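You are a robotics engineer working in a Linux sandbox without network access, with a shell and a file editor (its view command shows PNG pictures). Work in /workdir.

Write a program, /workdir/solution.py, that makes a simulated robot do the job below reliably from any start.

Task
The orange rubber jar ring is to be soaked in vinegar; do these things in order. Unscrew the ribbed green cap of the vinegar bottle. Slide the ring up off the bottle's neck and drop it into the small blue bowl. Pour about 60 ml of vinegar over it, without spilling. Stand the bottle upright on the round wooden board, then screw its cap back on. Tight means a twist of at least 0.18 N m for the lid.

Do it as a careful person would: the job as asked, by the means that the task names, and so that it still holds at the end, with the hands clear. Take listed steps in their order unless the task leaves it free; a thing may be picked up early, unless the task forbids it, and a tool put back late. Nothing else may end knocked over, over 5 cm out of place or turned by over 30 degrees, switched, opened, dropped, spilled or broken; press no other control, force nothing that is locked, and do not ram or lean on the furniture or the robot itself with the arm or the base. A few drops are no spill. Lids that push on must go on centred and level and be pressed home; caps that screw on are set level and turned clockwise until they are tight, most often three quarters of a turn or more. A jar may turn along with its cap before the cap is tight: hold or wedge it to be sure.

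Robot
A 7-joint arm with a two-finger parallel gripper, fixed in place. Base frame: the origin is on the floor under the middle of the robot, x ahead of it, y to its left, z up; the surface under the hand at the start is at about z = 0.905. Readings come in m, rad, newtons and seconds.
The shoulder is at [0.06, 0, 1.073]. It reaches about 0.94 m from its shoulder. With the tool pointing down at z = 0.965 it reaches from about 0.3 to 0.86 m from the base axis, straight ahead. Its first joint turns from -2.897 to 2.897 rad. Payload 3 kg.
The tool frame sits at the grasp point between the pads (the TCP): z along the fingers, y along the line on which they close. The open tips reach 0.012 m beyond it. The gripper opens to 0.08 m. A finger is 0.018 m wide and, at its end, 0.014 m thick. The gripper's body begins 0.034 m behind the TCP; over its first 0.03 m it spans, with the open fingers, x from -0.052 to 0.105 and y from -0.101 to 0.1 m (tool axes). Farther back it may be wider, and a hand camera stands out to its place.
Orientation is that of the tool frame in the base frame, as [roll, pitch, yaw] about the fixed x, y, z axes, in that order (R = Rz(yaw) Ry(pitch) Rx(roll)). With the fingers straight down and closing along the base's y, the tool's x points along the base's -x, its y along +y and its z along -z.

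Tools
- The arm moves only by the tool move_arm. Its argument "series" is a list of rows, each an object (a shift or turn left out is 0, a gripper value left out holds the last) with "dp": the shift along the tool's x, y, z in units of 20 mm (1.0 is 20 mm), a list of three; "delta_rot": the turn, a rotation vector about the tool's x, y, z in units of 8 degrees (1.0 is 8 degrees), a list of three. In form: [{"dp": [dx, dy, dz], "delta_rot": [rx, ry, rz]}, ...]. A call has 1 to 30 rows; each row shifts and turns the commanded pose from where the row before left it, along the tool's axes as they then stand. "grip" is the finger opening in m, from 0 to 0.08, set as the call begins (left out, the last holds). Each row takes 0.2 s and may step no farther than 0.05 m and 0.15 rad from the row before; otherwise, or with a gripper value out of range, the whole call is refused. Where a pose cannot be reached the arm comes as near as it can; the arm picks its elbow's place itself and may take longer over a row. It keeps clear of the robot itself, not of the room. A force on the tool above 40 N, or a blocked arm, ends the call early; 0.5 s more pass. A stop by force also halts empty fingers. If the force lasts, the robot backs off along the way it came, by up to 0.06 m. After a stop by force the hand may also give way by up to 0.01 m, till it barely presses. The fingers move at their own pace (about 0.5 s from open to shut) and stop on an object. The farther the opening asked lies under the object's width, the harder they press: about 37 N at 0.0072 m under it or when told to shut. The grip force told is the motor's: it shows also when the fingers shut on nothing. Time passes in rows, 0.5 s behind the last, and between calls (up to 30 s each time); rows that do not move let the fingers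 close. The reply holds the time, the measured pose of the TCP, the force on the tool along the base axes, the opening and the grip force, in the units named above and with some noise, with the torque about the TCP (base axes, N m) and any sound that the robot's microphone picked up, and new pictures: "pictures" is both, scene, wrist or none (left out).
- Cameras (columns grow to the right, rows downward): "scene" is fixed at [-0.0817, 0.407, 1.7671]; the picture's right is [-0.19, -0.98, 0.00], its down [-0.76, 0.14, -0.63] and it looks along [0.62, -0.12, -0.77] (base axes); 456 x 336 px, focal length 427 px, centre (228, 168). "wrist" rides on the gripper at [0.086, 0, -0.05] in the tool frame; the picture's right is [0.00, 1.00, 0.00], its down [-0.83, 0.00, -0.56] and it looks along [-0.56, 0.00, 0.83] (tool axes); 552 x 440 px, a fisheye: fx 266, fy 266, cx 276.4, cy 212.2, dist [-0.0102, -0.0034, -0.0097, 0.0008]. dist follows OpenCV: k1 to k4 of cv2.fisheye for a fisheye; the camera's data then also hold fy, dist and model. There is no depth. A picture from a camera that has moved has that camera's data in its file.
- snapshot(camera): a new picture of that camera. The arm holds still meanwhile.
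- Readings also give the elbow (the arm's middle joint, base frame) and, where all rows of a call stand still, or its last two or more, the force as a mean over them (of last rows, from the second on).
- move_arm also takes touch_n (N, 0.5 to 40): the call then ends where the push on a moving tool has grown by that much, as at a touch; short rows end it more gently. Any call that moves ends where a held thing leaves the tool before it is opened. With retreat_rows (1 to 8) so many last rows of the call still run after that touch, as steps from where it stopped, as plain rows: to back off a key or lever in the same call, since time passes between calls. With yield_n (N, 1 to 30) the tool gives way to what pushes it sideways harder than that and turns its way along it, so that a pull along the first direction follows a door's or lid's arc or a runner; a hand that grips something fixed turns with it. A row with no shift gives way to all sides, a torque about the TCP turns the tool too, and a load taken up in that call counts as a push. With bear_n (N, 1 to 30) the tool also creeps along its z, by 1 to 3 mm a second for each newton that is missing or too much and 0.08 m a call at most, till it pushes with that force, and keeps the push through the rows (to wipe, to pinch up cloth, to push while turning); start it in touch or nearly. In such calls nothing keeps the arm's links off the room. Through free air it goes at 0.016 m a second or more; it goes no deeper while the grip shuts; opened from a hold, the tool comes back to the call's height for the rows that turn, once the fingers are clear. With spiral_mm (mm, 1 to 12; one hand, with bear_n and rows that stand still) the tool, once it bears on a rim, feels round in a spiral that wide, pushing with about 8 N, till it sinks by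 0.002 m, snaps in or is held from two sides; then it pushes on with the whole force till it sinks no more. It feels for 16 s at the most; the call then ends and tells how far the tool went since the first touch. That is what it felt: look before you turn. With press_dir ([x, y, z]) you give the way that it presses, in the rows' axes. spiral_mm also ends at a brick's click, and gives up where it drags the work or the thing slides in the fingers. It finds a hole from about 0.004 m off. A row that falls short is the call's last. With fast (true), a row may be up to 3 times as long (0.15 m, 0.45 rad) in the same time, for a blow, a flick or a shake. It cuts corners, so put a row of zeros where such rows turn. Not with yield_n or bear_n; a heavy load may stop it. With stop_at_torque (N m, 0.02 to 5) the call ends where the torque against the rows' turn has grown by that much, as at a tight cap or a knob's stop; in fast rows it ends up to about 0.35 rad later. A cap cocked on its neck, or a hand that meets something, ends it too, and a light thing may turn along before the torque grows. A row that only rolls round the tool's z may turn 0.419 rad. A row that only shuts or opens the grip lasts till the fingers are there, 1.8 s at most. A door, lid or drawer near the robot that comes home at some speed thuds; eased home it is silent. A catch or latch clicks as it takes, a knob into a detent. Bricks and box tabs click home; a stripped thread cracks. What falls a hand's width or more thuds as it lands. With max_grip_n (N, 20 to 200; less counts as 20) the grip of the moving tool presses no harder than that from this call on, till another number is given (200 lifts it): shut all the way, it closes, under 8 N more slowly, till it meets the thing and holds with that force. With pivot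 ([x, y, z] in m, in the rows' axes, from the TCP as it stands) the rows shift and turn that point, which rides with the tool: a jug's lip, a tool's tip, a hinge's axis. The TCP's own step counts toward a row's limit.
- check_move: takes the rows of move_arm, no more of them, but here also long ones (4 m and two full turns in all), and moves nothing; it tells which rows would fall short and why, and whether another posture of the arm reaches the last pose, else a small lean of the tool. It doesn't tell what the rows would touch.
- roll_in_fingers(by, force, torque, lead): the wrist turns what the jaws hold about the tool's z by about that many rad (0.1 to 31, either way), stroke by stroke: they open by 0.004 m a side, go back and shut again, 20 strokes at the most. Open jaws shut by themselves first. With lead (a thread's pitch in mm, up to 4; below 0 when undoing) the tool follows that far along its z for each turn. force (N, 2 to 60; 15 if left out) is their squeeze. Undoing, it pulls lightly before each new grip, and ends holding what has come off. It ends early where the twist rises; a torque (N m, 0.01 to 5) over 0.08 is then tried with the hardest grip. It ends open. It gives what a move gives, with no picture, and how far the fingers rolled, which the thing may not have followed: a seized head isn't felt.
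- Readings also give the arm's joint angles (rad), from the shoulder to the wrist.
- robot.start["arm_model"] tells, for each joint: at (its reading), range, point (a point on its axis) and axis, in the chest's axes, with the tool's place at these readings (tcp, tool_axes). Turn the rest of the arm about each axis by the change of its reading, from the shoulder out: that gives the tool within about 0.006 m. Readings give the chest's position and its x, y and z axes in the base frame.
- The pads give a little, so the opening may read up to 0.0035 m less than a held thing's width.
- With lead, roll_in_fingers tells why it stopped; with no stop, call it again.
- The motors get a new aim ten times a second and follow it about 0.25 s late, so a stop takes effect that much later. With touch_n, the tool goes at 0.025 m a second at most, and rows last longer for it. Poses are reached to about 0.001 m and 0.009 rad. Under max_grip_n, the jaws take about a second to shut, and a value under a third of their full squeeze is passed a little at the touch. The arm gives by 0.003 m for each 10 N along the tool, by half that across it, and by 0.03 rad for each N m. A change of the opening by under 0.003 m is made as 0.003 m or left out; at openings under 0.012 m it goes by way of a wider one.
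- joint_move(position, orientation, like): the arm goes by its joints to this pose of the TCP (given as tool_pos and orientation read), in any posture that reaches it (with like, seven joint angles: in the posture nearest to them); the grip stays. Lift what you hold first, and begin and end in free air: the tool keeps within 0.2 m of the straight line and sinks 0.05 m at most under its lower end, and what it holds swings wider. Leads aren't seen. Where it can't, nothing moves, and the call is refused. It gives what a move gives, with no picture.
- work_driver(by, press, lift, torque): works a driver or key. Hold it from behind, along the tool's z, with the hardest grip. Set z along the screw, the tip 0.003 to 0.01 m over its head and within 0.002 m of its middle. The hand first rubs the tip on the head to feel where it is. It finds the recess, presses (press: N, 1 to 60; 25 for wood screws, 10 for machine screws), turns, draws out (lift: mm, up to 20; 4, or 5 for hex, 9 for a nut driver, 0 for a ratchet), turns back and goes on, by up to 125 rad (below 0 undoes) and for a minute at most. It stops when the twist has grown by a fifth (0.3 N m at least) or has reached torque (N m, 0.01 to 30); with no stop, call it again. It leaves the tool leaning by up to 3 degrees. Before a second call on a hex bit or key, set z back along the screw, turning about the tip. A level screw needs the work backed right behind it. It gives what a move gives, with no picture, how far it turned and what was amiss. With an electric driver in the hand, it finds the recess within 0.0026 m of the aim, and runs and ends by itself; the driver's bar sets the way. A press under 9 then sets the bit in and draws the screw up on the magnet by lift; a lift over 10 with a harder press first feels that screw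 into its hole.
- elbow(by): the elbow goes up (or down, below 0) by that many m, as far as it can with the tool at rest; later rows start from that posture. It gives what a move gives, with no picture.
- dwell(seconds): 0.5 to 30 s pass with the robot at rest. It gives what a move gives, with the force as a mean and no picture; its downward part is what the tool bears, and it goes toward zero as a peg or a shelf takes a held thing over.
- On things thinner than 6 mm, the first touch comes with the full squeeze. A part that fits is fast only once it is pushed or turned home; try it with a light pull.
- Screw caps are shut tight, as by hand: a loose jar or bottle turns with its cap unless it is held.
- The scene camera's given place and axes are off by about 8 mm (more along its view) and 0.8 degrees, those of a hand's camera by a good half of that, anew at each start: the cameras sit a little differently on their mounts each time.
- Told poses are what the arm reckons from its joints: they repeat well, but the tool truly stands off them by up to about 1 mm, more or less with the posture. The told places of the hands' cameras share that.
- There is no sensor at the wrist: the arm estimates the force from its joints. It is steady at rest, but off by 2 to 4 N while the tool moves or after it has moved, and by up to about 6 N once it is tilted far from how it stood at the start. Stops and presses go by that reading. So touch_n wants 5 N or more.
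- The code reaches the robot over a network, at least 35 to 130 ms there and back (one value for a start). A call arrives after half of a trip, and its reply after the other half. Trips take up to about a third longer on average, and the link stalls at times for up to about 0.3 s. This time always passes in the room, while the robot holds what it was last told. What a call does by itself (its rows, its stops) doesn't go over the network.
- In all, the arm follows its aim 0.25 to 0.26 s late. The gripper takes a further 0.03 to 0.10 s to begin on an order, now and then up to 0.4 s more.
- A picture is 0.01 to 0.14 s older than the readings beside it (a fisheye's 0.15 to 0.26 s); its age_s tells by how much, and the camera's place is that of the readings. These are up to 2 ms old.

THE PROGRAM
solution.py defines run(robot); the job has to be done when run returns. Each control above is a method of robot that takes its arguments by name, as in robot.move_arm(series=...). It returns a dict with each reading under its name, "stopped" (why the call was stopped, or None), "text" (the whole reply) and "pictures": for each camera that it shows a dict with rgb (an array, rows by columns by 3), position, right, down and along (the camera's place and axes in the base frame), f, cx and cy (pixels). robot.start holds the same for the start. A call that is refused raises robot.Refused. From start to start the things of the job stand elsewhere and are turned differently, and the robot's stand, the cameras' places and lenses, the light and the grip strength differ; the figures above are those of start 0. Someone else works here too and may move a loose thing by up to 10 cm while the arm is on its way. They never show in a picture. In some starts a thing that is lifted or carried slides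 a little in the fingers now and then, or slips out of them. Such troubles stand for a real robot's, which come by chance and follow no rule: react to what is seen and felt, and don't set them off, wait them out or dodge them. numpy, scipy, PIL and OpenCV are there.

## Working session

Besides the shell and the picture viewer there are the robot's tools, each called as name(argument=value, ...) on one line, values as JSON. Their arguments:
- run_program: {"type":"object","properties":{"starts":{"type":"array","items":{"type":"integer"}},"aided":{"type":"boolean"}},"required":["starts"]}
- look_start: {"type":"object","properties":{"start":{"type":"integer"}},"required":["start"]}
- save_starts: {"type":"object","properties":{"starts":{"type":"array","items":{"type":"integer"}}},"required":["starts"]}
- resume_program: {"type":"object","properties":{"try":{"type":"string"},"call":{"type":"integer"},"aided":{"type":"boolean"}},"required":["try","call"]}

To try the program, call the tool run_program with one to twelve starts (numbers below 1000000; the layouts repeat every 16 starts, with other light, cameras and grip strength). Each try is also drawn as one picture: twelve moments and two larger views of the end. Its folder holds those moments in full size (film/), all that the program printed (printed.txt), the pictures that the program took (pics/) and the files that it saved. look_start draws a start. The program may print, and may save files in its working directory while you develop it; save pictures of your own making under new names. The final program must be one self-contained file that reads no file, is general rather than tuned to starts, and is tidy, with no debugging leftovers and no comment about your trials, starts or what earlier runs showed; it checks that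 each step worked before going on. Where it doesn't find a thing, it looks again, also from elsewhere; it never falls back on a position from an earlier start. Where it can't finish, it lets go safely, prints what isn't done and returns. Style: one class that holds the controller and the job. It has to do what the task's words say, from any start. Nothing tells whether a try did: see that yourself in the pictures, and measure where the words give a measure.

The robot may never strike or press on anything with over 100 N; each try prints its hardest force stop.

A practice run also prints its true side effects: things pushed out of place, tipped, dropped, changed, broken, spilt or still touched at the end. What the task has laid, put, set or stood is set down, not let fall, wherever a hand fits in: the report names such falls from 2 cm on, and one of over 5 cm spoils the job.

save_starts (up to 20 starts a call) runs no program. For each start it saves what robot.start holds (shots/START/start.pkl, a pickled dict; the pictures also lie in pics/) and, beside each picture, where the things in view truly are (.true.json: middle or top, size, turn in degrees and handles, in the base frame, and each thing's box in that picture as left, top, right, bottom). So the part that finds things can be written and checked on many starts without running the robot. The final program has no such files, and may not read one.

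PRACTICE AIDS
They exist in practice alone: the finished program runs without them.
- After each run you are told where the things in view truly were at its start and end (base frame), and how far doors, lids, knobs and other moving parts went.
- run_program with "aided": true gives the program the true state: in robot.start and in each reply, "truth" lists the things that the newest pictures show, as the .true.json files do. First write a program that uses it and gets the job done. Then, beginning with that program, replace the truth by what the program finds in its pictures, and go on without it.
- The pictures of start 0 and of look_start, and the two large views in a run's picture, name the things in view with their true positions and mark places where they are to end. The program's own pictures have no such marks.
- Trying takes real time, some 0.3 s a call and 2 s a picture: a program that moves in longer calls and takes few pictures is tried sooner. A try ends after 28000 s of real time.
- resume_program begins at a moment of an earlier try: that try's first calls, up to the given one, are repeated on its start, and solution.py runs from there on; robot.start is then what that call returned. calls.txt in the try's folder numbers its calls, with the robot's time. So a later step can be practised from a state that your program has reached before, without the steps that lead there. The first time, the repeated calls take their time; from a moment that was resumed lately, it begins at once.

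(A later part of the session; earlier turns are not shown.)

```bash
cd /workdir; ls; wc -l src/*; cat dev/build.sh; cat src/a_head.py
```

```text
__pycache__
dev
old
pics
runs
shots
solution.py
src
src_026
src_032
start0
  165 src/a_head.py
  127 src/b_motion.py
  158 src/c_plan.py
  144 src/d1_camera.py
   63 src/d2_things.py
  201 src/d3_find.py
  549 src/e_job.py
    3 src/f_tail.py
   95 src/z_dev.py
 1505 total
#!/bin/bash
# build.sh [extra]   (env ASSIST=1 lets the truth stand in where vision fails)
cd /workdir/src
{ cat a_head.py b_motion.py c_plan.py d[0-9]_*.py e_job.py f_tail.py; echo "ASSIST=${ASSIST:-0}"; echo "STEPS='survey search recover let_go unscrew put_down fetch_ring pick_ring drop_ring ring_in_bowl take_bottle pour stand_bottle take_cap seat_cap recap seek_cap roll_over'.split()"; cat $1 z_dev.py; } > ../solution.py
python3 -m py_compile ../solution.py
"""Soaks a jar ring in vinegar.

The robot unscrews the bottle's cap, slides the ring off the neck into the bowl, pours 60 ml over it,
stands the bottle on the board and screws the cap back on. Lengths are in metres, angles in radians.
"""
import itertools

import cv2
import numpy as np
from scipy.optimize import least_squares
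from scipy.spatial import cKDTree
from scipy.spatial.transform import Rotation

UP = np.array([0.0, 0.0, 1.0])
DEG = np.pi / 180
OUTWARD = np.array([[np.cos(k * 5 * DEG), np.sin(k * 5 * DEG), 0.0] for k in range(72)])

# The things of the job. Heights count from what the thing stands on.
TABLE_GUESS = 0.905
BOTTLE_R, BOTTLE_H, SHOULDER_H = 0.033, 0.233, 0.175
BAND_R, BAND_SEAT = 0.0152, 0.216       # the green band that stays on the neck
CAP_R, CAP_H, CAP_SEAT = 0.016, 0.018, 0.218
RING_R, RING_HOLE_R, RING_SEAT = 0.030, 0.023, 0.1725
BOWL_R, BOWL_H = 0.065, 0.066
BOARD_R, BOARD_H = 0.075, 0.014

# Vinegar in the bottle: its level, the inner radius there, its amount in ml, and the tilt at which it begins to run.
LEVELS = np.array([(0.02, 0.0305, 48, 95.3), (0.06, 0.0305, 165, 89.2), (0.1, 0.0305, 282, 84.9),
                   (0.13, 0.0305, 369, 81.0), (0.14, 0.028, 395, 79.5), (0.15, 0.0255, 417, 77.8),
                   (0.16, 0.0224, 435, 76.0), (0.17, 0.0193, 449, 74.2), (0.19, 0.013, 466, 70.8)]).T
LEVELS[3] *= DEG

# Vinegar in the bowl: its amount in ml, the radius and height of its edge, and how much it yellows the bowl's floor.
FILLS = np.array([(0, 0.0, 0.009, 0.0), (3, 0.026, 0.012, 0.07), (15, 0.0345, 0.0166, 0.22), (35, 0.0404, 0.0212, 0.33),
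                  (58, 0.0441, 0.0255, 0.43), (74, 0.0464, 0.0281, 0.5), (98, 0.049, 0.0315, 0.59),
                  (141, 0.0518, 0.0371, 0.75)]).T

# The hand as spheres in the tool frame: x, y, z, radius.
FINGER_SPHERES = [(0, y, z, 0.012) for y in (-0.047, 0.047) for z in (0.0, -0.02)]
HAND_SPHERES = [(0, y, -0.068, 0.035) for y in (-0.068, -0.025, 0.025, 0.068)] + [
    (0.045, 0, -0.07, 0.033), (0.083, 0, -0.062, 0.027), (0, 0, -0.13, 0.055), (0, 0, -0.19, 0.055),
    (0, 0, -0.25, 0.055)]

# Round parts: the tint that shows them, the slope of a faint edge, and whether the tint rises outward at each radius.
GREEN, BLUE, LIGHT = 0, 1, 2
CIRCLES = {
    'ring': (GREEN, 25.0, {RING_R: 1, RING_HOLE_R: -1}),
    'bowl': (BLUE, 12.0, {BOWL_R + 0.001: -1}),
    'board': (LIGHT, 10.0, {BOARD_R: -1}),
}

ENOUGH = {'cap': 0.5, 'ring': 0.35, 'band': 0.48, 'bowl': 0.42, 'board': 0.48}   # the least fit that counts as seen

GRASP_H = 0.115         # where the fingers take the bottle's body
GRASP_BACK = 0.003      # how far short of the bottle's axis they stay
BY_FACES = np.array([0.0, 0.0, 0.033])      # the ring's middle in the tool frame, its wall held from the side
BY_EDGES = np.array([0.0, 0.0265, 0.0105])  # the same, its wall held from above
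THREAD_RISE = 0.003     # how far the cap rises on its thread
HARD, GENTLE = 33.5, 12.0   # presses on the cap in N; the hard one keeps the bottle's foot from turning
STIFFNESS = 4500.0      # N per m, no less than the arm's
LEANS = ((0, 0, 200), (10, 180, 140), (18, 180, 130), (18, 180, 100), (30, 0, 100), (38, 0, 100), (38, 0, 80),
         (45, 0, 80), (45, 0, 60), (45, 0, 45))     # ways to hold the cap: tilt, roll and stroke in degrees
LEAST_WIDTH = {'cap': 0.014, 'ring': 0.0008, 'bottle': 0.05}
WANTED_ML = 60.0
READY_TIP, LAST_TIP = 60 * DEG, LEVELS[3, 0]


def turn(vector):
    """The rotation matrix of a rotation vector."""
    return Rotation.from_rotvec(vector).as_matrix()


def unturn(matrix):
    """The rotation vector of a rotation matrix."""
    return Rotation.from_matrix(matrix).as_rotvec()


def way(heading):
    """The level unit vector with this heading."""
    return np.array([np.cos(heading), np.sin(heading), 0.0])


def attitude(heading, tilt, roll=0.0):
    """Tool axes whose z leans by tilt from straight down toward heading; at roll 0 the camera is on top."""
    z = way(heading) * np.sin(tilt) - UP * np.cos(tilt)
    x = way(heading) * np.cos(tilt) + UP * np.sin(tilt)
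    return np.column_stack([x, np.cross(z, x), z]) @ turn([0, 0, roll])


def cap_hold(tilt):
    """How high over the cap's lower edge a hand of this tilt takes it, so that the fingertips stay above that edge."""
    return 0.012 * np.cos(tilt) + 0.009 * np.sin(tilt) + 0.0025


def running_tip(amount):
    """The tilt at which a bottle that holds so many ml begins to run."""
    return np.interp(amount, LEVELS[2], LEVELS[3])


def kept_at(tip):
    """How many ml stay in a bottle that is left to run at this tilt."""
    return np.interp(-tip, -LEVELS[3], LEVELS[2])


def roll_pitch_yaw(matrix):
    """Angles about the fixed axes, well defined also for a level tool."""
    yaw = np.arctan2(matrix[1, 0], matrix[0, 0]) if np.hypot(matrix[0, 0], matrix[1, 0]) > 1e-6 else 0.0
    rest = turn([0, 0, -yaw]) @ matrix
    return [float(np.arctan2(-rest[1, 2], rest[1, 1])), float(np.arctan2(-rest[2, 0], rest[0, 0])), float(yaw)]


def between(start, end, step, swing):
    """The poses after start on the straight way to end, at most step and swing apart."""
    (p0, r0), (p1, r1) = start, end
    spin = unturn(r0.T @ r1)
    count = max(1, int(np.ceil(max(np.linalg.norm(p1 - p0) / step, np.linalg.norm(spin) / swing) - 1e-9)))
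    return [(p0 + (p1 - p0) * k / count, r0 @ turn(spin * k / count)) for k in range(1, count + 1)]


def at(place, height):
    """The point at this height over a place."""
    return np.array([place[0], place[1], height])


def level_grid(middle, reach, cell):
    """A square of points round middle, x growing with the rows and y with the columns."""
    steps = np.arange(-round(reach / cell), round(reach / cell) + 1) * cell
    return middle + np.stack(np.meshgrid(steps, steps, [0.0], indexing='ij'), -1)[:, :, 0]


def level_hit(origins, rays, height):
    """Where rays meet the level plane at this height."""
    return origins + rays * ((height - origins[..., 2]) / rays[..., 2])[..., None]


def ramp(values, zero, one):
    return np.clip((values - zero) / (one - zero), 0, 1)


def blur(image, sigma):
    return cv2.GaussianBlur(image, (0, 0), sigma)


def apart(a, b):
    """The level distance between two places."""
    return float(np.hypot(a[0] - b[0], a[1] - b[1]))


def shifted(lines, count):
    """Each line's values so many places farther out."""
    return lines[:, np.clip(np.arange(lines.shape[1]) + count, 0, lines.shape[1] - 1)]


def peak(values, scores, reach):
    """The middle of the highest peak of the scores."""
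    weight = np.maximum(scores - 0.75 * scores.max(), 1e-12) * (np.abs(values - values[scores.argmax()]) < reach)
    return weight @ values / weight.sum()


def green_edge(colours, tints, cell):
    """Along each line, how much like the outer edge of something green each place is."""
    step, gap = max(1, round(0.0004 / cell)), max(1, round(0.0013 / cell))
    change = np.linalg.norm(shifted(colours, step) - shifted(colours, -step), axis=2)
    change *= np.clip((shifted(tints[..., 0], -gap) - shifted(tints[..., 0], gap) - 0.1) / 0.25, 0, 1)
    return change / np.maximum(change.max(1, keepdims=True), 10)
```

```bash
cd /workdir; cat src/e_job.py
```

```text
    # ------------------------------------------------------------------ coming to things

    def come_to(self, name, paths_at, meant, lead=()):
        """Goes to the best of the paths at a thing and looks at it there; follows the thing if it has been moved.

        The look is taken after the path's poses named in lead. Gives the path's index and the picture.
        """
        for _ in range(4):
            place = self.place[name]
            paths = paths_at(place)
            index = self.travel(paths, meant)
            if index is None:
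                raise RuntimeError(f'there is no way to get at the {name}')
            self.go(*(paths[index][k] for k in lead))
            picture = self.look()
            seen = self.see(name, picture)
            if seen and apart(self.place[name], place) < 0.015:
                return index, picture
            if lead:
                self.go(paths[index][0])
            if not seen:
                self.shunned.append(self.r)
                self.search(name)
        raise RuntimeError(f'the {name} does not stay where it was seen')

    def check_still(self, name):
        """Looks once more that a thing is where it was, and gives the picture."""
        place, picture = self.place[name], self.look()
        if not self.see(name, picture) or apart(self.place[name], place) > 0.012:
            raise RuntimeError(f'the {name} is no longer where it was')
        return picture

    def close_in(self, name, peek, *poses):
        """Goes from the peek through poses where the bottle hides a thing; goes back to look if it seems moved."""
        self.go(*poses, step=0.03)
        if self.seems_moved(name):
            self.go(*poses[-2::-1], peek, step=0.03)
            self.check_still(name)
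            self.go(*poses, step=0.03)

    def side_headings(self, place, sides=(1, -1)):
        return self.bearing(place) + np.radians([side * angle for side in sides for angle in range(20, 121, 10)])

    def put_down(self):
        """Sets what the hand holds on a free place of the table and draws the hand away."""
        name = self.held
        if name == 'cap':
            tilt, roll, height = *self.lean[:2], cap_hold(self.lean[0])
        else:
            tilt, roll, height = (90 * DEG, 0.0, GRASP_H) if name == 'bottle' else (0.0, 0.0, self.ring_at[2] + RING_R)
        for place in self.free_places():
            paths = [[(place + UP * (height + rise), attitude(heading, tilt, roll)) for rise in (0.07, 0.012, 0.0)]
                     for heading in np.radians(range(-180, 180, 15))]
            index = self.travel(paths, ('table',))
            if index is not None:
                break
        else:
            raise RuntimeError(f'there is no free place for the {name}')
        self.sink_to(paths[index][1])
        self.lower(0.045)
        self.log('put down', self.p - paths[index][2][0])
        self.shift(0.001 * UP)
        self.held = None
        self.mark(name, self.p)
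        self.withdraw()

    def withdraw(self):
        """Opens the fingers and draws them back and up."""
        self.grip(min(0.08, self.width + 0.008))
        self.grip(0.08)
        self.shift(-0.015 * self.r[:, 2])
        self.shift(0.05 * UP - 0.04 * at(self.r[:, 2], 0.0), step=0.025)

    # ------------------------------------------------------------------ the cap

    def cap_paths(self, seat, lean, sense):
        """Ways to a cap whose lower edge is at seat: a swing above it to see it from three sides, the way down, and
        a stroke about its axis, counter-clockwise for sense 1. On the table (sense 0) there is no stroke."""
        tilt, roll, stroke = lean
        centre = seat + UP * cap_hold(tilt)
        swing = sense * stroke or 80 * DEG
        paths = []
        for middle in self.bearing(seat) + np.radians(range(-40, 41, 5) if tilt and sense else range(-180, 180, 15)):
            headings = middle + swing * np.linspace(-0.5, 0.5, 9)
            rs = [attitude(heading, tilt, roll) for heading in headings]
            hovers = [(centre + 0.06 * UP - 0.05 * np.sin(tilt) * way(heading), r) for heading, r in zip(headings, rs)]
            paths.append(hovers[::-2] + [(centre + 0.03 * UP, rs[0])] + [(centre, r) for r in rs[:9 if sense else 1]])
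        return paths

    def choose_lean(self, sense):
        """The most upright way of holding the cap (tilt, roll, stroke) that the arm has room for at the bottle."""
        costs = []
        for lean in np.radians(LEANS):
            ranked = self.rate(self.cap_paths(self.place['bottle'] + UP * CAP_SEAT, lean, sense), ('bottle',))
            costs.append(ranked[0][0] if ranked else np.inf)
            if costs[-1] < 1.25:
                break
        if not np.isfinite(min(costs)):
            raise RuntimeError('the top of the bottle is out of reach')
        return np.radians(LEANS[int(np.argmin(costs))])

    def aim_at(self, name, sense):
        """Fixes the axis of the cap, or of the neck, and comes close over it. Gives the pose that holds the cap there."""
        def paths_at(place):
            return self.cap_paths(place + UP * (CAP_SEAT if name == 'bottle' else 0.0), self.lean, sense)

        index, picture = self.come_to(name, paths_at, (name, 'table'))
        path, pictures = paths_at(self.place[name])[index], [picture]
        for hovers in (path[1:3], path[3:5]):
            self.go(*hovers)
            pictures.append(self.check_still(name))
        self.fix_axis(name, pictures)
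        path = paths_at(self.place[name])[index]
        self.go_exactly(path[5])
        return path[6]

    def pinch_cap(self, pose):
        self.go_exactly(pose)
        self.swung = 0.0
        if abs(self.grip(0.0) - 2 * CAP_R) > 0.004:
            raise RuntimeError('the fingers missed the cap')

    def take_cap(self, name, sense):
        """Pinches the cap, which is on the bottle or stands by itself, for turning it in this sense."""
        self.grip(0.08)
        self.lean = self.choose_lean(sense)
        self.pinch_cap(self.aim_at(name, sense if name == 'bottle' else 0))

    def press(self, newtons, angle=0.0):
        """Turns the hand about the bottle's axis, while it moves so as to stay on that axis and press down this hard."""
        p, r = self.aim
        move = at(0.5 * (self.place['bottle'] - self.p), (self.reply['ft_force'][2] - newtons) / STIFFNESS)
        self.go((p + move, turn(UP * angle) @ r), swing=0.1)

    def unload(self):
        self.go((self.p, self.aim[1]))

    def regrip(self, sense, rise):
        """Lets go of the cap, swings back by a stroke and pinches the cap anew, so much over its tight height."""
        tilt, _, stroke = self.lean
        self.unload()
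        self.grip(0.06)
        self.place['bottle'] = at(self.p, self.place['bottle'][2])
        hold, r, pictures = UP * (CAP_SEAT + cap_hold(tilt) + rise), self.aim[1], []
        for share in (0.0, 0.5, 1.0):
            self.go((self.place['bottle'] + hold, turn(-sense * UP * stroke * share) @ r))
            pictures.append(self.look())
        self.fix_axis('bottle', pictures)
        self.pinch_cap((self.place['bottle'] + hold, self.aim[1]))

    def twist(self, sense, newtons, enough):
        """Turns the pinched cap under a press, stroke by stroke, until enough(angle, rise, twists felt) holds.

        The press makes the bottle's foot grip what it stands on. Gives the cap's rise and the twists.
        """
        stroke = self.lean[2]
        part = stroke / np.ceil(stroke / (35 * DEG))
        rise, twists = 0.0, []
        while not enough(len(twists) * part, rise, twists):
            if self.swung > stroke - part / 2:
                self.regrip(sense, 0.001 if newtons == HARD else THREAD_RISE)
            for _ in range(8):
                if abs(self.reply['ft_force'][2] - newtons) > 3:
                    self.press(newtons)
            height = self.p[2]
            self.press(newtons, sense * part)
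            self.swung += part
            rise += self.p[2] - height
            twists.append(-sense * np.dot(self.reply['torque'], self.r[:, 2]) / self.r[2, 2])
            self.log('twist', len(twists) * part / DEG, 'rise', rise * 1000, twists[-1], (self.p - self.place['bottle'])[:2] * 1000)
        return rise, twists

    def unscrew(self):
        self.take_cap('bottle', 1)
        self.twist(1, HARD, lambda angle, rise, _: angle > (130 if rise > 0.0009 else 395) * DEG)
        self.twist(1, GENTLE, lambda angle, *_: angle > 260 * DEG)
        self.unload()
        self.mark('bottle', self.p)
        self.held, self.marks = 'cap', ('ring', 'band')
        self.shift(0.03 * UP, step=0.006)
        aside = 0.015 * self.r[:, 1]
        self.shift(aside)
        picture = self.look()
        stayed, came = (self.shows('ring', picture, self.place['bottle'] + UP * RING_SEAT + shift)
                        for shift in (0.0, 0.027 * UP + aside))
        self.log('lift test', stayed, came)
        if came > stayed:
            self.held, self.marks = None, ('cap', 'ring')
            self.shift(-aside)
            raise RuntimeError('the bottle turned with its cap')
        self.shift(0.03 * UP - 0.04 * way(self.bearing(self.p)))

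    def probe_paths(self, place):
        """Ways to a look straight down at the cap, and from there with one fingertip to just over its middle."""
        rs = [attitude(heading, 0.0) for heading in np.radians(range(-180, 180, 15))]
        return [[(place + r @ [-0.086, 0, -0.1], r), (place + r @ [0, 0.047, -0.06], r), (place + r @ [0, 0.047, -0.038], r)]
                for r in rs]

    def roll_over(self, headings):
        """Pinches the cap with the hand leaning one way and sets it down leaning the other. Gives the heading taken."""
        stations = ((44, 0.08), (44, 0.017), (44, 0.04), (6, 0.04), (-32, 0.04), (-32, 0.028), (-32, 0.08))
        paths = [[(self.place['cap'] + UP * height, attitude(heading, tilt * DEG)) for tilt, height in stations]
                 for heading in headings]
        index = self.travel(paths, ('cap', 'table'))
        if index is None:
            raise RuntimeError('there is no way to roll the cap over')
        _, grasp, *swing, low, away = paths[index]
        self.sink_to(grasp)
        self.pinch_cap(grasp)
        self.go(*swing, step=0.01)
        self.go(low, step=0.0015, touch_n=6)
        self.log('rolled')
        self.grip(2 * CAP_R + 0.005)
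        self.go(away, step=0.01)
        return headings[index]

    def right_cap(self):
        """Rolls the cap over, a quarter turn at a time, until a fingertip set on it meets its top."""
        rolled = None
        for _ in range(8):
            self.grip(0.08)
            index, picture = self.come_to('cap', self.probe_paths, ('cap', 'table'))
            axis = self.lying_axis(picture)
            if axis is not None:
                rolled = self.roll_over([way_round for way_round in (axis, axis + np.pi)
                                         if rolled is None or np.cos(way_round - rolled) >= 0])
                continue
            _, above, near = self.probe_paths(self.place['cap'])[index]
            self.go(above)
            self.go_exactly(near)
            upright = self.lower(0.017)
            self.log('probed', upright, (self.p - near[0]) * 1000)
            self.go(above)
            if upright:
                return
            rolled = self.roll_over(np.radians(range(-180, 180, 15)))
        raise RuntimeError('the cap does not come to stand')

    def seek_cap(self):
        """Finds a cap that has left the fingers: on the neck, or else on the table, where it is set upright."""
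        if self.shows('cap', self.look(), self.place['bottle'] + UP * (CAP_SEAT + 0.01)) >= 1:
            self.marks = ('cap',)
            del self.place['cap']
        else:
            self.right_cap()
        self.fallen.remove('cap')

    def uncap(self):
        if 'cap' in self.fallen:
            self.seek_cap()
        if 'cap' in self.marks:
            self.unscrew()
        if self.held == 'cap':
            self.put_down()
        if not self.see('cap', self.look()):
            self.fallen.add('cap')
            raise RuntimeError('the cap is not where it was set down')

    def seat_cap(self):
        """Lowers the held cap over the neck. Where it meets the lip instead, it tries close by in a widening spiral."""
        centre, r = self.aim_at('bottle', -1)
        self.go((centre + 0.022 * UP, r))
        for k in range(36):
            self.go_exactly((at(centre + 0.0006 * np.sqrt(k) * way(2.4 * k), self.aim[0][2]), r))
            self.lower(self.aim[0][2] - centre[2] + 0.006)
            self.log('touched', k, (self.p - centre) * 1000)
            if self.p[2] < centre[2] + 0.009:
                self.held, self.marks, self.swung = None, ('cap',), 0.0
                self.place['bottle'] = at(self.p, self.place['bottle'][2])
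                del self.place['cap']
                return
            self.shift(0.003 * UP)
        raise RuntimeError('the cap does not go over the neck')

    def recap(self):
        if 'cap' in self.fallen:
            self.seek_cap()
        if 'cap' in self.marks:
            self.take_cap('bottle', -1)
        else:
            if self.held != 'cap':
                self.take_cap('cap', -1)
                self.held = 'cap'
                self.shift(0.07 * UP, step=0.02)
            self.seat_cap()

        def tight(twists):
            return np.mean(twists[-3:]) > np.mean(free + twists[:3]) + 0.14

        first_rise, free = self.twist(-1, GENTLE, lambda angle, *_: angle > 95 * DEG)
        rise, twists = self.twist(-1, HARD, lambda angle, _, twists: angle > 295 * DEG and tight(twists) or angle > 595 * DEG)
        self.unload()
        self.place['bottle'] = at(self.p, self.place['bottle'][2])
        self.withdraw()
        self.log('tight', tight(twists), first_rise * 1000, rise * 1000)
        if not tight(twists) and first_rise + rise > -THREAD_RISE / 2:
            raise RuntimeError('the cap neither sank nor grew tight')
        self.check_still('bottle')

    # ------------------------------------------------------------------ the ring

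    def slide_paths(self, place):
        """Ways of the hand, on its side and nearly level, down beside the neck, in to the ring's wall, and up."""
        rs = [attitude(self.bearing(place) + side * DEG, 76 * DEG, roll * DEG)
              for side in range(-120, 121, 15) for roll in (90, -90)]
        stations = ((0.02, 0.13), (0.02, 0.085), (0.02, 0.0), (0.0, 0.0), (0.0, 0.1))
        return [[(place + UP * (RING_SEAT + rise) - r @ BY_FACES - back * r[:, 2], r) for back, rise in stations]
                for r in rs]

    def pinch_ring(self, ring_at):
        """Shuts the fingers on the ring's wall and lifts it."""
        self.marks = ('band',)
        if not LEAST_WIDTH['ring'] < self.grip(0.0) < 0.009:
            self.fallen.add('ring')
            raise RuntimeError('the fingers missed the ring')
        self.held, self.ring_at = 'ring', ring_at
        self.shift(0.1 * UP, step=0.012)

    def fetch_ring(self):
        """Slides the ring up off the neck, or picks it up from where it has fallen."""
        self.grip(0.026)
        index, picture = self.come_to('bottle', self.slide_paths, ('bottle',))
        if 'ring' in self.fallen and self.shows('ring', picture, self.place['bottle'] + UP * RING_SEAT) < 0.7:
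            self.pick_ring()
            return
        self.sink_to(self.slide_paths(self.place['bottle'])[index][1])
        self.check_still('bottle')
        _, _, beside, grasp, _ = self.slide_paths(self.place['bottle'])[index]
        self.sink_to(beside)
        self.go_exactly(beside)
        self.go(grasp, step=0.005)
        self.pinch_ring(BY_FACES)

    def pick_ring(self):
        def paths_at(place):
            rs = [attitude(heading, 0.0) for heading in np.radians(range(-180, 180, 15))]
            return [[(place + UP * (0.0015 + rise) - r @ BY_EDGES, r) for rise in (0.13, 0.012, 0.0)] for r in rs]

        self.search('ring')
        index, _ = self.come_to('ring', paths_at, ('table',))
        self.sink_to(paths_at(self.place['ring'])[index][1])
        self.lower(0.02)
        self.shift(0.0015 * UP)
        self.pinch_ring(BY_EDGES)

    def drop_paths(self, place):
        """Ways to a look down into the bowl, and from there to where the held ring hangs inside its rim."""
        tilt = 45 * DEG * (self.ring_at[1] == 0)
        rs = [attitude(heading * DEG, tilt, roll * DEG) for heading in range(-180, 180, 15) for roll in (90, -90)]
        return [[(place + UP * height - r @ self.ring_at, r) for height in (0.2, 0.11, 0.055)] for r in rs]

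    def drop_ring(self):
        index, _ = self.come_to('bowl', self.drop_paths, ('bowl',))
        self.go(self.drop_paths(self.place['bowl'])[index][1], step=0.025)
        self.check_still('bowl')
        hover, above, low = self.drop_paths(self.place['bowl'])[index]
        self.sink_to(low)
        self.held, self.place['ring'] = None, self.place['bowl']
        self.fallen.add('ring')
        self.grip(0.026)
        self.go(above, hover, step=0.02)

    def ring_in_bowl(self):
        _, picture = self.come_to('bowl', self.drop_paths, ('bowl',))
        return self.spot('ring', [picture], self.place['bowl'] + 0.01 * UP, 0.025)[1] >= 1

    def move_ring(self):
        if self.held != 'ring':
            if 'ring' in self.fallen and self.ring_in_bowl():
                return
            self.fetch_ring()
        self.drop_ring()
        if not self.ring_in_bowl():
            raise RuntimeError('the ring is not in the bowl')

    # ------------------------------------------------------------------ the bottle

    def side_paths(self, place, sides=(1, -1)):
        """Ways of the level hand down along the bottle, in to its axis, and up again."""
        stations = ((0.03, 0.31), (0.015, 0.26), (0.015, 0.205), (0.015, GRASP_H), (GRASP_BACK, GRASP_H),
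                    (GRASP_BACK, GRASP_H + 0.1))
        return [[(place + UP * rise - back * way(heading), attitude(heading, 90 * DEG)) for back, rise in stations]
                for heading in self.side_headings(place, sides)]

    def peek(self, place, heading, sense):
        """Two poses beside a place: the held bottle upright, and tipped so that the camera sees past it."""
        hand = at(place + 0.132 * sense * way(heading + 90 * DEG) - 0.11 * way(heading), self.table + 0.2)
        return [(hand, attitude(heading, 90 * DEG, sense * tip * DEG)) for tip in (0, 30)]

    def pour_paths(self, place):
        """Rolls that tip the held bottle's mouth over the bowl, in either sense and from every side."""
        paths = []
        for sense, heading in itertools.product((1, -1), self.side_headings(place)):
            hand = at(place + 0.132 * sense * way(heading + 90 * DEG) - GRASP_BACK * way(heading), self.table + 0.125)
            paths.append(self.peek(place, heading, sense) + [
                (hand + UP * rise, attitude(heading, 90 * DEG, sense * tip))
                for tip, rise in ((35 * DEG, 0.04), (READY_TIP, 0.0), (80 * DEG, 0.0), (LAST_TIP, 0.0))])
        return paths

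    def stand_paths(self, place):
        """Ways to set the held bottle down on the board and draw the hand away."""
        paths = []
        for sense, heading in itertools.product((1, -1), self.side_headings(place)):
            stations = ((0.0, 0.07), (0.0, 0.025), (0.0, 0.0), (0.055, 0.05), (0.055, 0.18))
            paths.append(self.peek(place, heading, sense) + [
                (place + UP * (BOARD_H + GRASP_H + rise) - (GRASP_BACK + back) * way(heading), attitude(heading, 90 * DEG))
                for back, rise in stations])
        return paths

    def grasp_side(self):
        """The side (1 or -1) from which the hand holds the bottle best all the way: taking, pouring and standing."""
        costs = {1: 0.0, -1: 0.0}
        for paths, meant, self.held in ((self.pour_paths(self.place['bowl']), ('bowl',), 'bottle'),
                                        (self.stand_paths(self.place['board']), ('board', 'table'), 'bottle'),
                                        (self.side_paths(self.place['bottle']), ('bottle',), None)):
            ranked = self.rate(paths, meant)
            for side in costs:
                costs[side] += min([cost for cost, _, q, _ in ranked if side * q[4] > 0.5], default=100.0)
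        return min(costs, key=costs.get)

    def take_bottle(self):
        """Brings the open fingers down on either side of the bottle, looking as they go, and lifts it."""
        sides = (self.grasp_side(),)
        self.grip(0.08)
        index, _ = self.come_to('bottle', lambda place: self.side_paths(place, sides), ('bottle',))
        for station in (1, 2):
            self.sink_to(self.side_paths(self.place['bottle'], sides)[index][station])
            self.check_still('bottle')
        beside, grasp = self.side_paths(self.place['bottle'], sides)[index][3:5]
        self.sink_to(beside)
        self.go_exactly(grasp)
        if abs(self.grip(0.0) - 2 * BOTTLE_R) > 0.005:
            raise RuntimeError('the fingers missed the bottle')
        self.held = 'bottle'
        self.shift(0.08 * UP, step=0.016)

    def measure(self, picture, upright):
        """How many ml have been poured, by this picture of the bowl and a look at the bottle held upright.

        There are four measures, and the middle one counts: the bowl's tint, the edge of the pool, the fall of the
        level in the bottle (too much if the bottle has slid in the fingers), and what stays in it at the last tilt.
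        """
        tint, by_edge = self.floor_tint(picture), self.amount_by_edge(picture)
        self.go(upright)
        left = self.amount_in_bottle(self.look())
        if self.tip is None:
            self.full, self.dry_tint = left, tint
            self.tip = running_tip(left or LEVELS[2, -1]) - 1.3 * DEG
            return 0.0
        amounts = [np.interp(self.dry_tint - tint, FILLS[3], FILLS[0]), by_edge]
        if self.full:
            amounts += [left and self.full - left, max(0.0, self.full - kept_at(self.tip))]
        self.log('measured', self.tip / DEG, 'tint edge level tilt', *amounts)
        return np.median([amount for amount in amounts if amount is not None])

    def pour(self):
        """Tips the bottle farther each time and lets it run out to its lip, and measures in between."""
        if self.held != 'bottle':
            self.take_bottle()
        index, picture = self.come_to('bowl', self.pour_paths, ('bowl',), lead=(1,))
        while True:
            upright, peek, near, (hand, r), further, _ = self.pour_paths(self.place['bowl'])[index]
            amount = self.measure(picture, upright)
            if amount > WANTED_ML - 5:
                break
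            tip = running_tip(kept_at(self.tip) - (WANTED_ML - amount))
            if tip <= self.tip:
                raise RuntimeError('no more vinegar comes')
            self.go(peek)
            self.close_in('bowl', peek, near, (hand, r))
            sense = np.sign(unturn(r.T @ further[1])[2])
            for angle in (tip - 6 * DEG, tip):
                self.go((hand, r @ turn([0, 0, sense * (angle - READY_TIP)])))
            self.tip = tip
            self.note(self.robot.dwell(seconds=9))
            self.log('tipped', tip / DEG, np.arccos(self.r[2, 0]) / DEG)
            self.go((hand, r))
            self.go(near, peek, step=0.03)
            picture = self.check_still('bowl')
        print(f'The bowl holds about {amount:.0f} ml.')

    def stand_bottle(self):
        if self.held != 'bottle':
            self.take_bottle()
        index, _ = self.come_to('board', self.stand_paths, ('board', 'table'), lead=(1,))
        upright, peek, above, low, down, _, away = self.stand_paths(self.place['board'])[index]
        self.close_in('board', peek, upright, above, low)
        if not self.lower(0.033, 8):
            raise RuntimeError('the bottle did not meet the board')
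        self.log('stood', self.p - down[0])
        self.held, self.place['bottle'] = None, self.place['board'] + UP * BOARD_H
        self.withdraw()
        self.go(away)
        picture = self.check_still('bottle')
        self.see('board', picture)
        if apart(self.place['bottle'], self.place['board']) > BOARD_R - BOTTLE_R:
            raise RuntimeError('the bottle stands at the edge of the board')

    # ------------------------------------------------------------------ the job

    def recover(self):
        """Brings the hand into free air after a step went wrong, with what it still holds and the bottle upright."""
        self.note(self.robot.dwell(seconds=0.5))
        if self.held == 'bottle':
            heading = np.arctan2(self.r[1, 2], self.r[0, 2])
            self.go((at(self.p, max(self.p[2], self.table + 0.2)), attitude(heading, 90 * DEG)))
        elif self.held:
            self.shift(0.04 * UP)
        else:
            self.unload()
            if self.width > LEAST_WIDTH['cap'] and self.reply['grasp_force'] > 15:
                self.lower(0.07, step=0.002)
            self.withdraw()

    def let_go(self):
        """Leaves the hand empty and clear of things."""
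        self.recover()
        if self.held:
            self.put_down()

    def attempt(self, step, tries):
        """Does a step, and takes it up again where it goes wrong. Tells whether it got done."""
        self.shunned = []
        for k in range(tries):
            try:
                if k:
                    self.recover()
                step()
                return True
            except (RuntimeError, self.robot.Refused) as trouble:
                print(f'Trouble: {trouble}.')
                self.aim = (self.p, self.r)
                self.shunned.append(self.r)
        return False

    def work(self):
        steps = [('find the things', self.survey),
                 ('unscrew the cap', self.uncap),
                 ('slide the ring off the neck and drop it into the bowl', self.move_ring),
                 ('pour 60 ml of vinegar over the ring', self.pour),
                 ('stand the bottle on the board', self.stand_bottle),
                 ('screw the cap back on', self.recap)]
        for k, (_, step) in enumerate(steps):
            if not self.attempt(step, 6):
                self.attempt(self.let_go, 2)
                print('Not done: ' + '; '.join(words for words, _ in steps[k:]) + '.')
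                return
        print('The job is done.')
```

```bash
cd /workdir; cat src/b_motion.py src/c_plan.py
```

```text
def cap_like(tints):
    """How much each pixel looks like the green cap or its dark inside."""
    green, dark = tints[..., GREEN], ramp(tints[..., LIGHT], -1.5, -1.8)
    return np.maximum(ramp(green, 0.25, 0.5), ramp(green, 0.1, 0.2) * dark) * ramp(tints[..., BLUE], 0.7, 0.5)


def band_like(green, toward_eye, cell):
    """How well the near half of a thin green circle fits at each place of a level map, and what share of it shows."""
    toward_eye = toward_eye[..., :2] / (np.linalg.norm(toward_eye[..., :2], axis=2, keepdims=True) + 1e-9)
    fit = seen = 0.0
    for out in OUTWARD[::3, :2]:
        inner, line, outer = (cv2.warpAffine(green, np.column_stack([np.eye(2), -out[::-1] * radius / cell]), green.shape)
                              for radius in (0.0108, 0.0148, 0.0188))
        ridge, weight = line - np.maximum(inner, outer), ramp(toward_eye @ out, -0.3, 0.1) / 12
        fit, seen = fit + weight * np.nan_to_num(ramp(ridge, 0.03, 0.17)), seen + weight * np.isfinite(ridge)
    return fit, seen


class Job:
    """The controller and the job. A step that goes wrong raises RuntimeError and is taken up again."""

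    def __init__(self, robot):
        self.robot = robot
        self.load_arm(robot.start)
        self.note(robot.start)
        self.aim = (self.p, self.r)     # the pose last commanded
        self.first = self.tagged(robot.start['pictures']['wrist'])
        self.table = TABLE_GUESS
        self.mount = np.zeros(6)        # how far the wrist camera sits off its told pose
        self.scene_error = np.zeros(3)  # how far off the scene camera sees things on the table
        self.wood = {}                  # the tints of wood, for each camera
        self.place = {}                 # where the foot of each thing was last seen
        self.bare = np.empty((0, 3))    # places on the bare table
        self.tall = None                # places where other things rise high over it
        self.marks = ('cap', 'ring')    # the parts by which the bottle is known now
        self.shunned = []               # attitudes of the hand in which the present step went wrong
        self.held = None
        self.lean = None                # how the hand takes the cap: tilt, roll, stroke
        self.swung = 0.0                # how much of the stroke is used up
        self.fallen = set()             # what has left the fingers and has not been seen to since
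        self.ring_at = BY_FACES
        self.dry_tint = None            # the tint of the bowl's floor before the pour
        self.full = None                # how many ml the bottle held before the pour
        self.tip = None                 # how far the bottle has been tipped

    # ------------------------------------------------------------------ moving

    def note(self, reply):
        self.reply = reply
        self.p = np.array(reply['tool_pos'])
        self.r = Rotation.from_euler('xyz', reply['orientation']).as_matrix()
        self.q = np.array(reply['joint angles'])
        self.width = reply['grip_width']
        return reply

    def check_stop(self, stop):
        """Raises where a move was cut short or has lost what the hand held."""
        name = self.held
        lost = name and ('left the tool' in stop or self.width < LEAST_WIDTH[name])
        if lost:
            self.held = None
            self.mark(name, self.p)
            self.fallen.add(name)
        if lost or stop:
            raise RuntimeError(f'the {name} left the fingers' if lost else f'the arm was stopped: {stop}')

    def follow(self, poses, **options):
        """Runs the tool through these poses, a row for each, and tells whether it got to the last one."""
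        for first in range(0, len(poses), 30):
            rows = []
            for p, r in poses[first:first + 30]:
                rows.append({'dp': (self.aim[1].T @ (p - self.aim[0]) / 0.02).tolist(),
                             'delta_rot': (unturn(self.aim[1].T @ r) / (8 * DEG)).tolist()})
                self.aim = (p, r)
            reply = self.note(self.robot.move_arm(series=rows, **options))
            stop = reply['stopped'] or ('out of reach' if 'out of reach' in reply['text'] else '')
            if 'as much as was asked' in stop:
                self.aim = (self.p, self.aim[1])
                return False
            self.check_stop(stop)
        return True

    def go(self, *poses, step=0.04, swing=0.14, **options):
        """Goes through poses that may lie far apart, on straight lines."""
        return self.follow([pose for a, b in zip((self.aim, *poses), poses) for pose in between(a, b, step, swing)],
                           **options)

    def shift(self, vector, **options):
        return self.go((self.aim[0] + vector, self.aim[1]), **options)

    def go_exactly(self, pose):
        """Goes to a pose in free air and takes up what the arm is left short of it."""
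        self.go(pose, step=0.02)
        if np.linalg.norm(self.p - pose[0]) > 0.0006:
            self.aim = (self.p, self.aim[1])
            self.go(pose, step=0.02)

    def lower(self, depth, newtons=6, step=0.0015):
        """Goes slowly down, this far at most, and tells whether it ended at a touch."""
        return not self.shift(-depth * UP, step=step, touch_n=newtons)

    def sink_to(self, pose):
        """Goes over a pose and down to it, where nothing should be in the way."""
        self.go((at(pose[0], self.aim[0][2]), pose[1]))
        if self.lower(self.aim[0][2] - pose[0][2], 8, 0.005):
            raise RuntimeError('the hand met something on its way down')

    def grip(self, opening):
        self.follow([self.aim], grip=opening)
        return self.width

    def travel(self, paths, meant=()):
        """Goes to the first pose of the best of these paths and gives its index, or None if none will do."""
        chosen = self.choose(paths, meant)
        if chosen is None:
            return None
        index, route = chosen
        ps, rs, _, _ = self.forward(route)
        ps[-1], rs[-1] = paths[index][0]
        for q, p, r in zip(route, ps, rs):
            self.note(self.robot.joint_move(position=p.tolist(), orientation=roll_pitch_yaw(r), like=q.tolist()))
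            self.aim = (p, r)
            self.check_stop(self.reply['stopped'] or '')
        return index

    # ------------------------------------------------------------------ kinematics and planning

    def load_arm(self, start):
        model, chest = start['arm_model'], np.array(start['chest position'])
        self.rest = np.array(model['at'])
        self.limits = np.array(model['range']).T
        self.pivots = np.array(model['point']) + chest
        self.axes = np.array(model['axis']) / np.linalg.norm(model['axis'], axis=1)[:, None]
        self.rest_p = np.array(model['tcp']) + chest
        self.rest_r = turn(unturn(np.array(model['tool_axes']).T))
        self.shoulder = self.pivots[1]

    def bearing(self, place):
        return np.arctan2(place[1] - self.shoulder[1], place[0] - self.shoulder[0])

    def forward(self, q):
        """Tool positions, tool axes, joint points and joint axes for a stack of postures."""
        rot, shift = np.tile(np.eye(3), (len(q), 1, 1)), np.zeros((len(q), 3))
        points, axes = np.empty((len(q), 7, 3)), np.empty((len(q), 7, 3))
        for i in range(7):
            points[:, i], axes[:, i] = rot @ self.pivots[i] + shift, rot @ self.axes[i]
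            cross = np.cross(np.eye(3), self.axes[i])
            angle = (q[:, i] - self.rest[i])[:, None, None]
            rot = rot @ (np.eye(3) + np.sin(angle) * cross + (1 - np.cos(angle)) * (cross @ cross))
            shift = points[:, i] - rot @ self.pivots[i]
        return rot @ self.rest_p + shift, rot @ self.rest_r, points, axes

    def solve(self, q, p, r, rounds):
        """Least-change inverse kinematics for a stack of poses: postures, errors left and dexterity."""
        for k in range(rounds + 1):
            now_p, now_r, points, axes = self.forward(q)
            error = np.concatenate([p - now_p, 0.3 * unturn(r @ now_r.transpose(0, 2, 1))], 1)
            jacobian = np.concatenate([np.cross(axes, now_p[:, None] - points), 0.3 * axes], 2)
            square = jacobian.transpose(0, 2, 1) @ jacobian
            if k < rounds:
                change = (jacobian @ np.linalg.solve(square + 1e-4 * np.eye(6), error[..., None]))[..., 0]
                change *= np.minimum(1, 0.5 / (np.abs(change).max(1, keepdims=True) + 1e-9))
                q = np.clip(q + change, *self.limits)
        return q, np.linalg.norm(error, axis=1), np.sqrt(np.abs(np.linalg.eigvalsh(square)[:, 0]))

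    def obstacles(self):
        """What stands on the table, as named upright cylinders: place, radius, top."""
        shapes = {'bottle': [(BOTTLE_R, SHOULDER_H), (CAP_R, CAP_SEAT + CAP_H)], 'bowl': [(BOWL_R, BOWL_H)],
                  'board': [(BOARD_R, BOARD_H)], 'cap': [(CAP_R, CAP_H)], 'ring': []}
        return [(name, place, radius, place[2] + height) for name, place in self.place.items() if name != self.held
                for radius, height in shapes[name]]

    def held_spheres(self):
        if self.held == 'bottle':
            return ([(h - GRASP_H, 0, GRASP_BACK, BOTTLE_R) for h in (0.03, 0.07, 0.11, 0.14)]
                    + [(h - GRASP_H, 0, GRASP_BACK, 0.02) for h in (0.18, 0.22)])
        return {'cap': [(0, 0, 0.004, 0.02)], 'ring': [(*self.ring_at, RING_R)]}.get(self.held, [])

    def clearance(self, q, meant=()):
        """The least gap of arm, hand and held thing for a stack of postures.

        The hand may come close to what is named in meant; the arm never may.
        """
        p, r, points, axes = self.forward(q)
        tips = np.array(FINGER_SPHERES + self.held_spheres())
        hand = np.vstack([tips, HAND_SPHERES])
        elbow, wrist = points[:, 3], points[:, 4]
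        arm = np.stack([elbow, (elbow + wrist) / 2, wrist + 0.05 * axes[:, 5], wrist - 0.05 * axes[:, 5]], 1)
        centres = np.concatenate([p[:, None] + hand[:, :3] @ r.transpose(0, 2, 1), arm], 1)
        radii = np.concatenate([hand[:, 3], [0.09, 0.075, 0.068, 0.068]])
        gaps = centres[..., 2] - radii - self.table
        if 'table' in meant:
            gaps[:, :len(tips)] = 1.0
        for name, place, radius, top in self.obstacles():
            side = np.linalg.norm(centres[..., :2] - place[:2], axis=-1) - radius
            gap = np.hypot(np.maximum(side, 0), np.maximum(centres[..., 2] - top, 0)) - radii
            if name in meant:
                gap[:, :len(tips) + 6] = 1.0
            gaps = np.minimum(gaps, gap)
        if self.tall is not None:
            # Stereo places these less surely, so they make a way dear long before they bar it.
            gap = self.tall.query(centres)[0] - radii - 0.015
            gaps = np.minimum(gaps, 0.012 + np.maximum(0.5 * gap, 0.1 * gap))
        return gaps.min(1)

    def seeds(self, place):
        bearing = self.bearing(place)
        return np.array([self.q] + [[bearing - 0.5 * swivel, 0.4, swivel, 1.6, forearm, 1.4, hand]
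                                    for swivel in (-0.8, 0.0, 0.8) for forearm in (-1.4, 0.0, 1.4)
                                    for hand in (-2.6, -0.8, 1.0)])

    def rate(self, paths, meant=()):
        """Ranks the ways to run through any of these equally long lists of poses.

        Gives (cost, index of the path, first posture, last posture), cheapest first.
        """
        seeds = self.seeds(paths[0][0][0])
        ps = np.array([[p for p, _ in path] for path in paths])
        rs = np.array([[r for _, r in path] for path in paths])
        index = np.repeat(np.arange(len(paths)), len(seeds))
        first, error, _ = self.solve(np.tile(seeds, (len(paths), 1)), ps[index, 0], rs[index, 0], 16)
        keep = error < 1e-3
        first, index = first[keep], index[keep]
        q, cost = first, np.zeros(len(first))
        for k in range(ps.shape[1]):
            if not len(q):
                return []
            q, error, dexterity = self.solve(q, ps[index, k], rs[index, k], 3)
            room = np.minimum(q - self.limits[0], self.limits[1] - q)
            room[:, 3] = np.minimum(room[:, 3], q[:, 3] - 0.5)
            gap = self.clearance(q, meant)
            elbow = self.forward(q)[2][:, 3, 2] - self.shoulder[2]
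            cost = np.maximum(cost, 2 * np.exp(-room / 0.15).sum(1) + 3 * np.exp(-np.maximum(gap, 0) / 0.02)
                              + 0.04 / (dexterity + 1e-3) + 0.5 * np.exp(-elbow / 0.1) + 3 * np.maximum(0, -0.3 - q[:, 1]))
            keep = (error < 1e-3) & (room.min(1) > 0.08) & (gap > 0.008) & (q[:, 1] > -0.75) & (elbow > 0.05)
            q, first, index, cost = q[keep], first[keep], index[keep], cost[keep]
        return [(cost[i], index[i], first[i], q[i]) for i in np.argsort(cost)]

    def raised(self, q, rise):
        """The posture near q that holds the tool so much higher and a little nearer."""
        p, r, _, _ = self.forward(q[None])
        return self.solve(q[None], p + rise * (UP - 0.3 * way(self.bearing(p[0]))), r, 8)[0][0]

    def leg(self, start, goal, least_gap):
        """The stops of a clear move by the joints from start to goal, or None."""
        line = np.linspace(start, goal, 25)
        ps, rs, _, _ = self.forward(line)
        if self.clearance(line).min() < least_gap or (self.held == 'bottle' and rs[:, 2, 0].min() < np.cos(20 * DEG)):
            return None
        for stops in ([24], [12, 24], [6, 12, 18, 24]):
            parts = [ps[a:b + 1] for a, b in zip([0] + stops, stops)]
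            if all(np.linalg.norm(part - np.linspace(part[0], part[-1], len(part)), axis=1).max() < 0.15
                   and part[:, 2].min() > min(part[0, 2], part[-1, 2]) - 0.035 for part in parts):
                return list(line[stops])
        return None

    def route(self, start, goal):
        """Postures that lead from start to goal clear of everything, going higher where they must, or None."""
        least_gap = min(0.03, self.clearance(np.array([start, goal])).min() - 0.003)
        for rises in ({}, {0.5: 0.1}, {0: 0.2}, {1: 0.2}, {0.5: 0.22}, {0: 0.2, 1: 0.2},
                      {0: 0.2, 0.5: 0.3, 1: 0.2}):
            vias = [self.raised(start + share * (goal - start), rise) for share, rise in rises.items()]
            legs = [self.leg(a, b, least_gap) for a, b in zip([start] + vias, vias + [goal])]
            if all(legs):
                return np.array(sum(legs, []))
        return None

    def choose(self, paths, meant=()):
        """The best path that the arm can get to from where it is: its index and the route, or None.

        With the open bottle in the hand the forearm cannot roll over to the other side.
        """
        reluctance = 0.3 if self.held == 'bottle' else 0.1
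        dislike = [0.5 * sum(np.trace(r.T @ path[0][1]) > 2.8 for r in self.shunned) for path in paths]
        ranked = [(cost + dislike[index] + reluctance * np.abs(first - self.q).max(), index, first)
                  for cost, index, first, _ in self.rate(paths, meant)
                  if self.held != 'bottle' or first[4] * self.q[4] > 0]
        for _, index, first in sorted(ranked, key=lambda item: item[0])[:60]:
            route = self.route(self.q, first)
            if route is not None:
                return index, route
        return None
```

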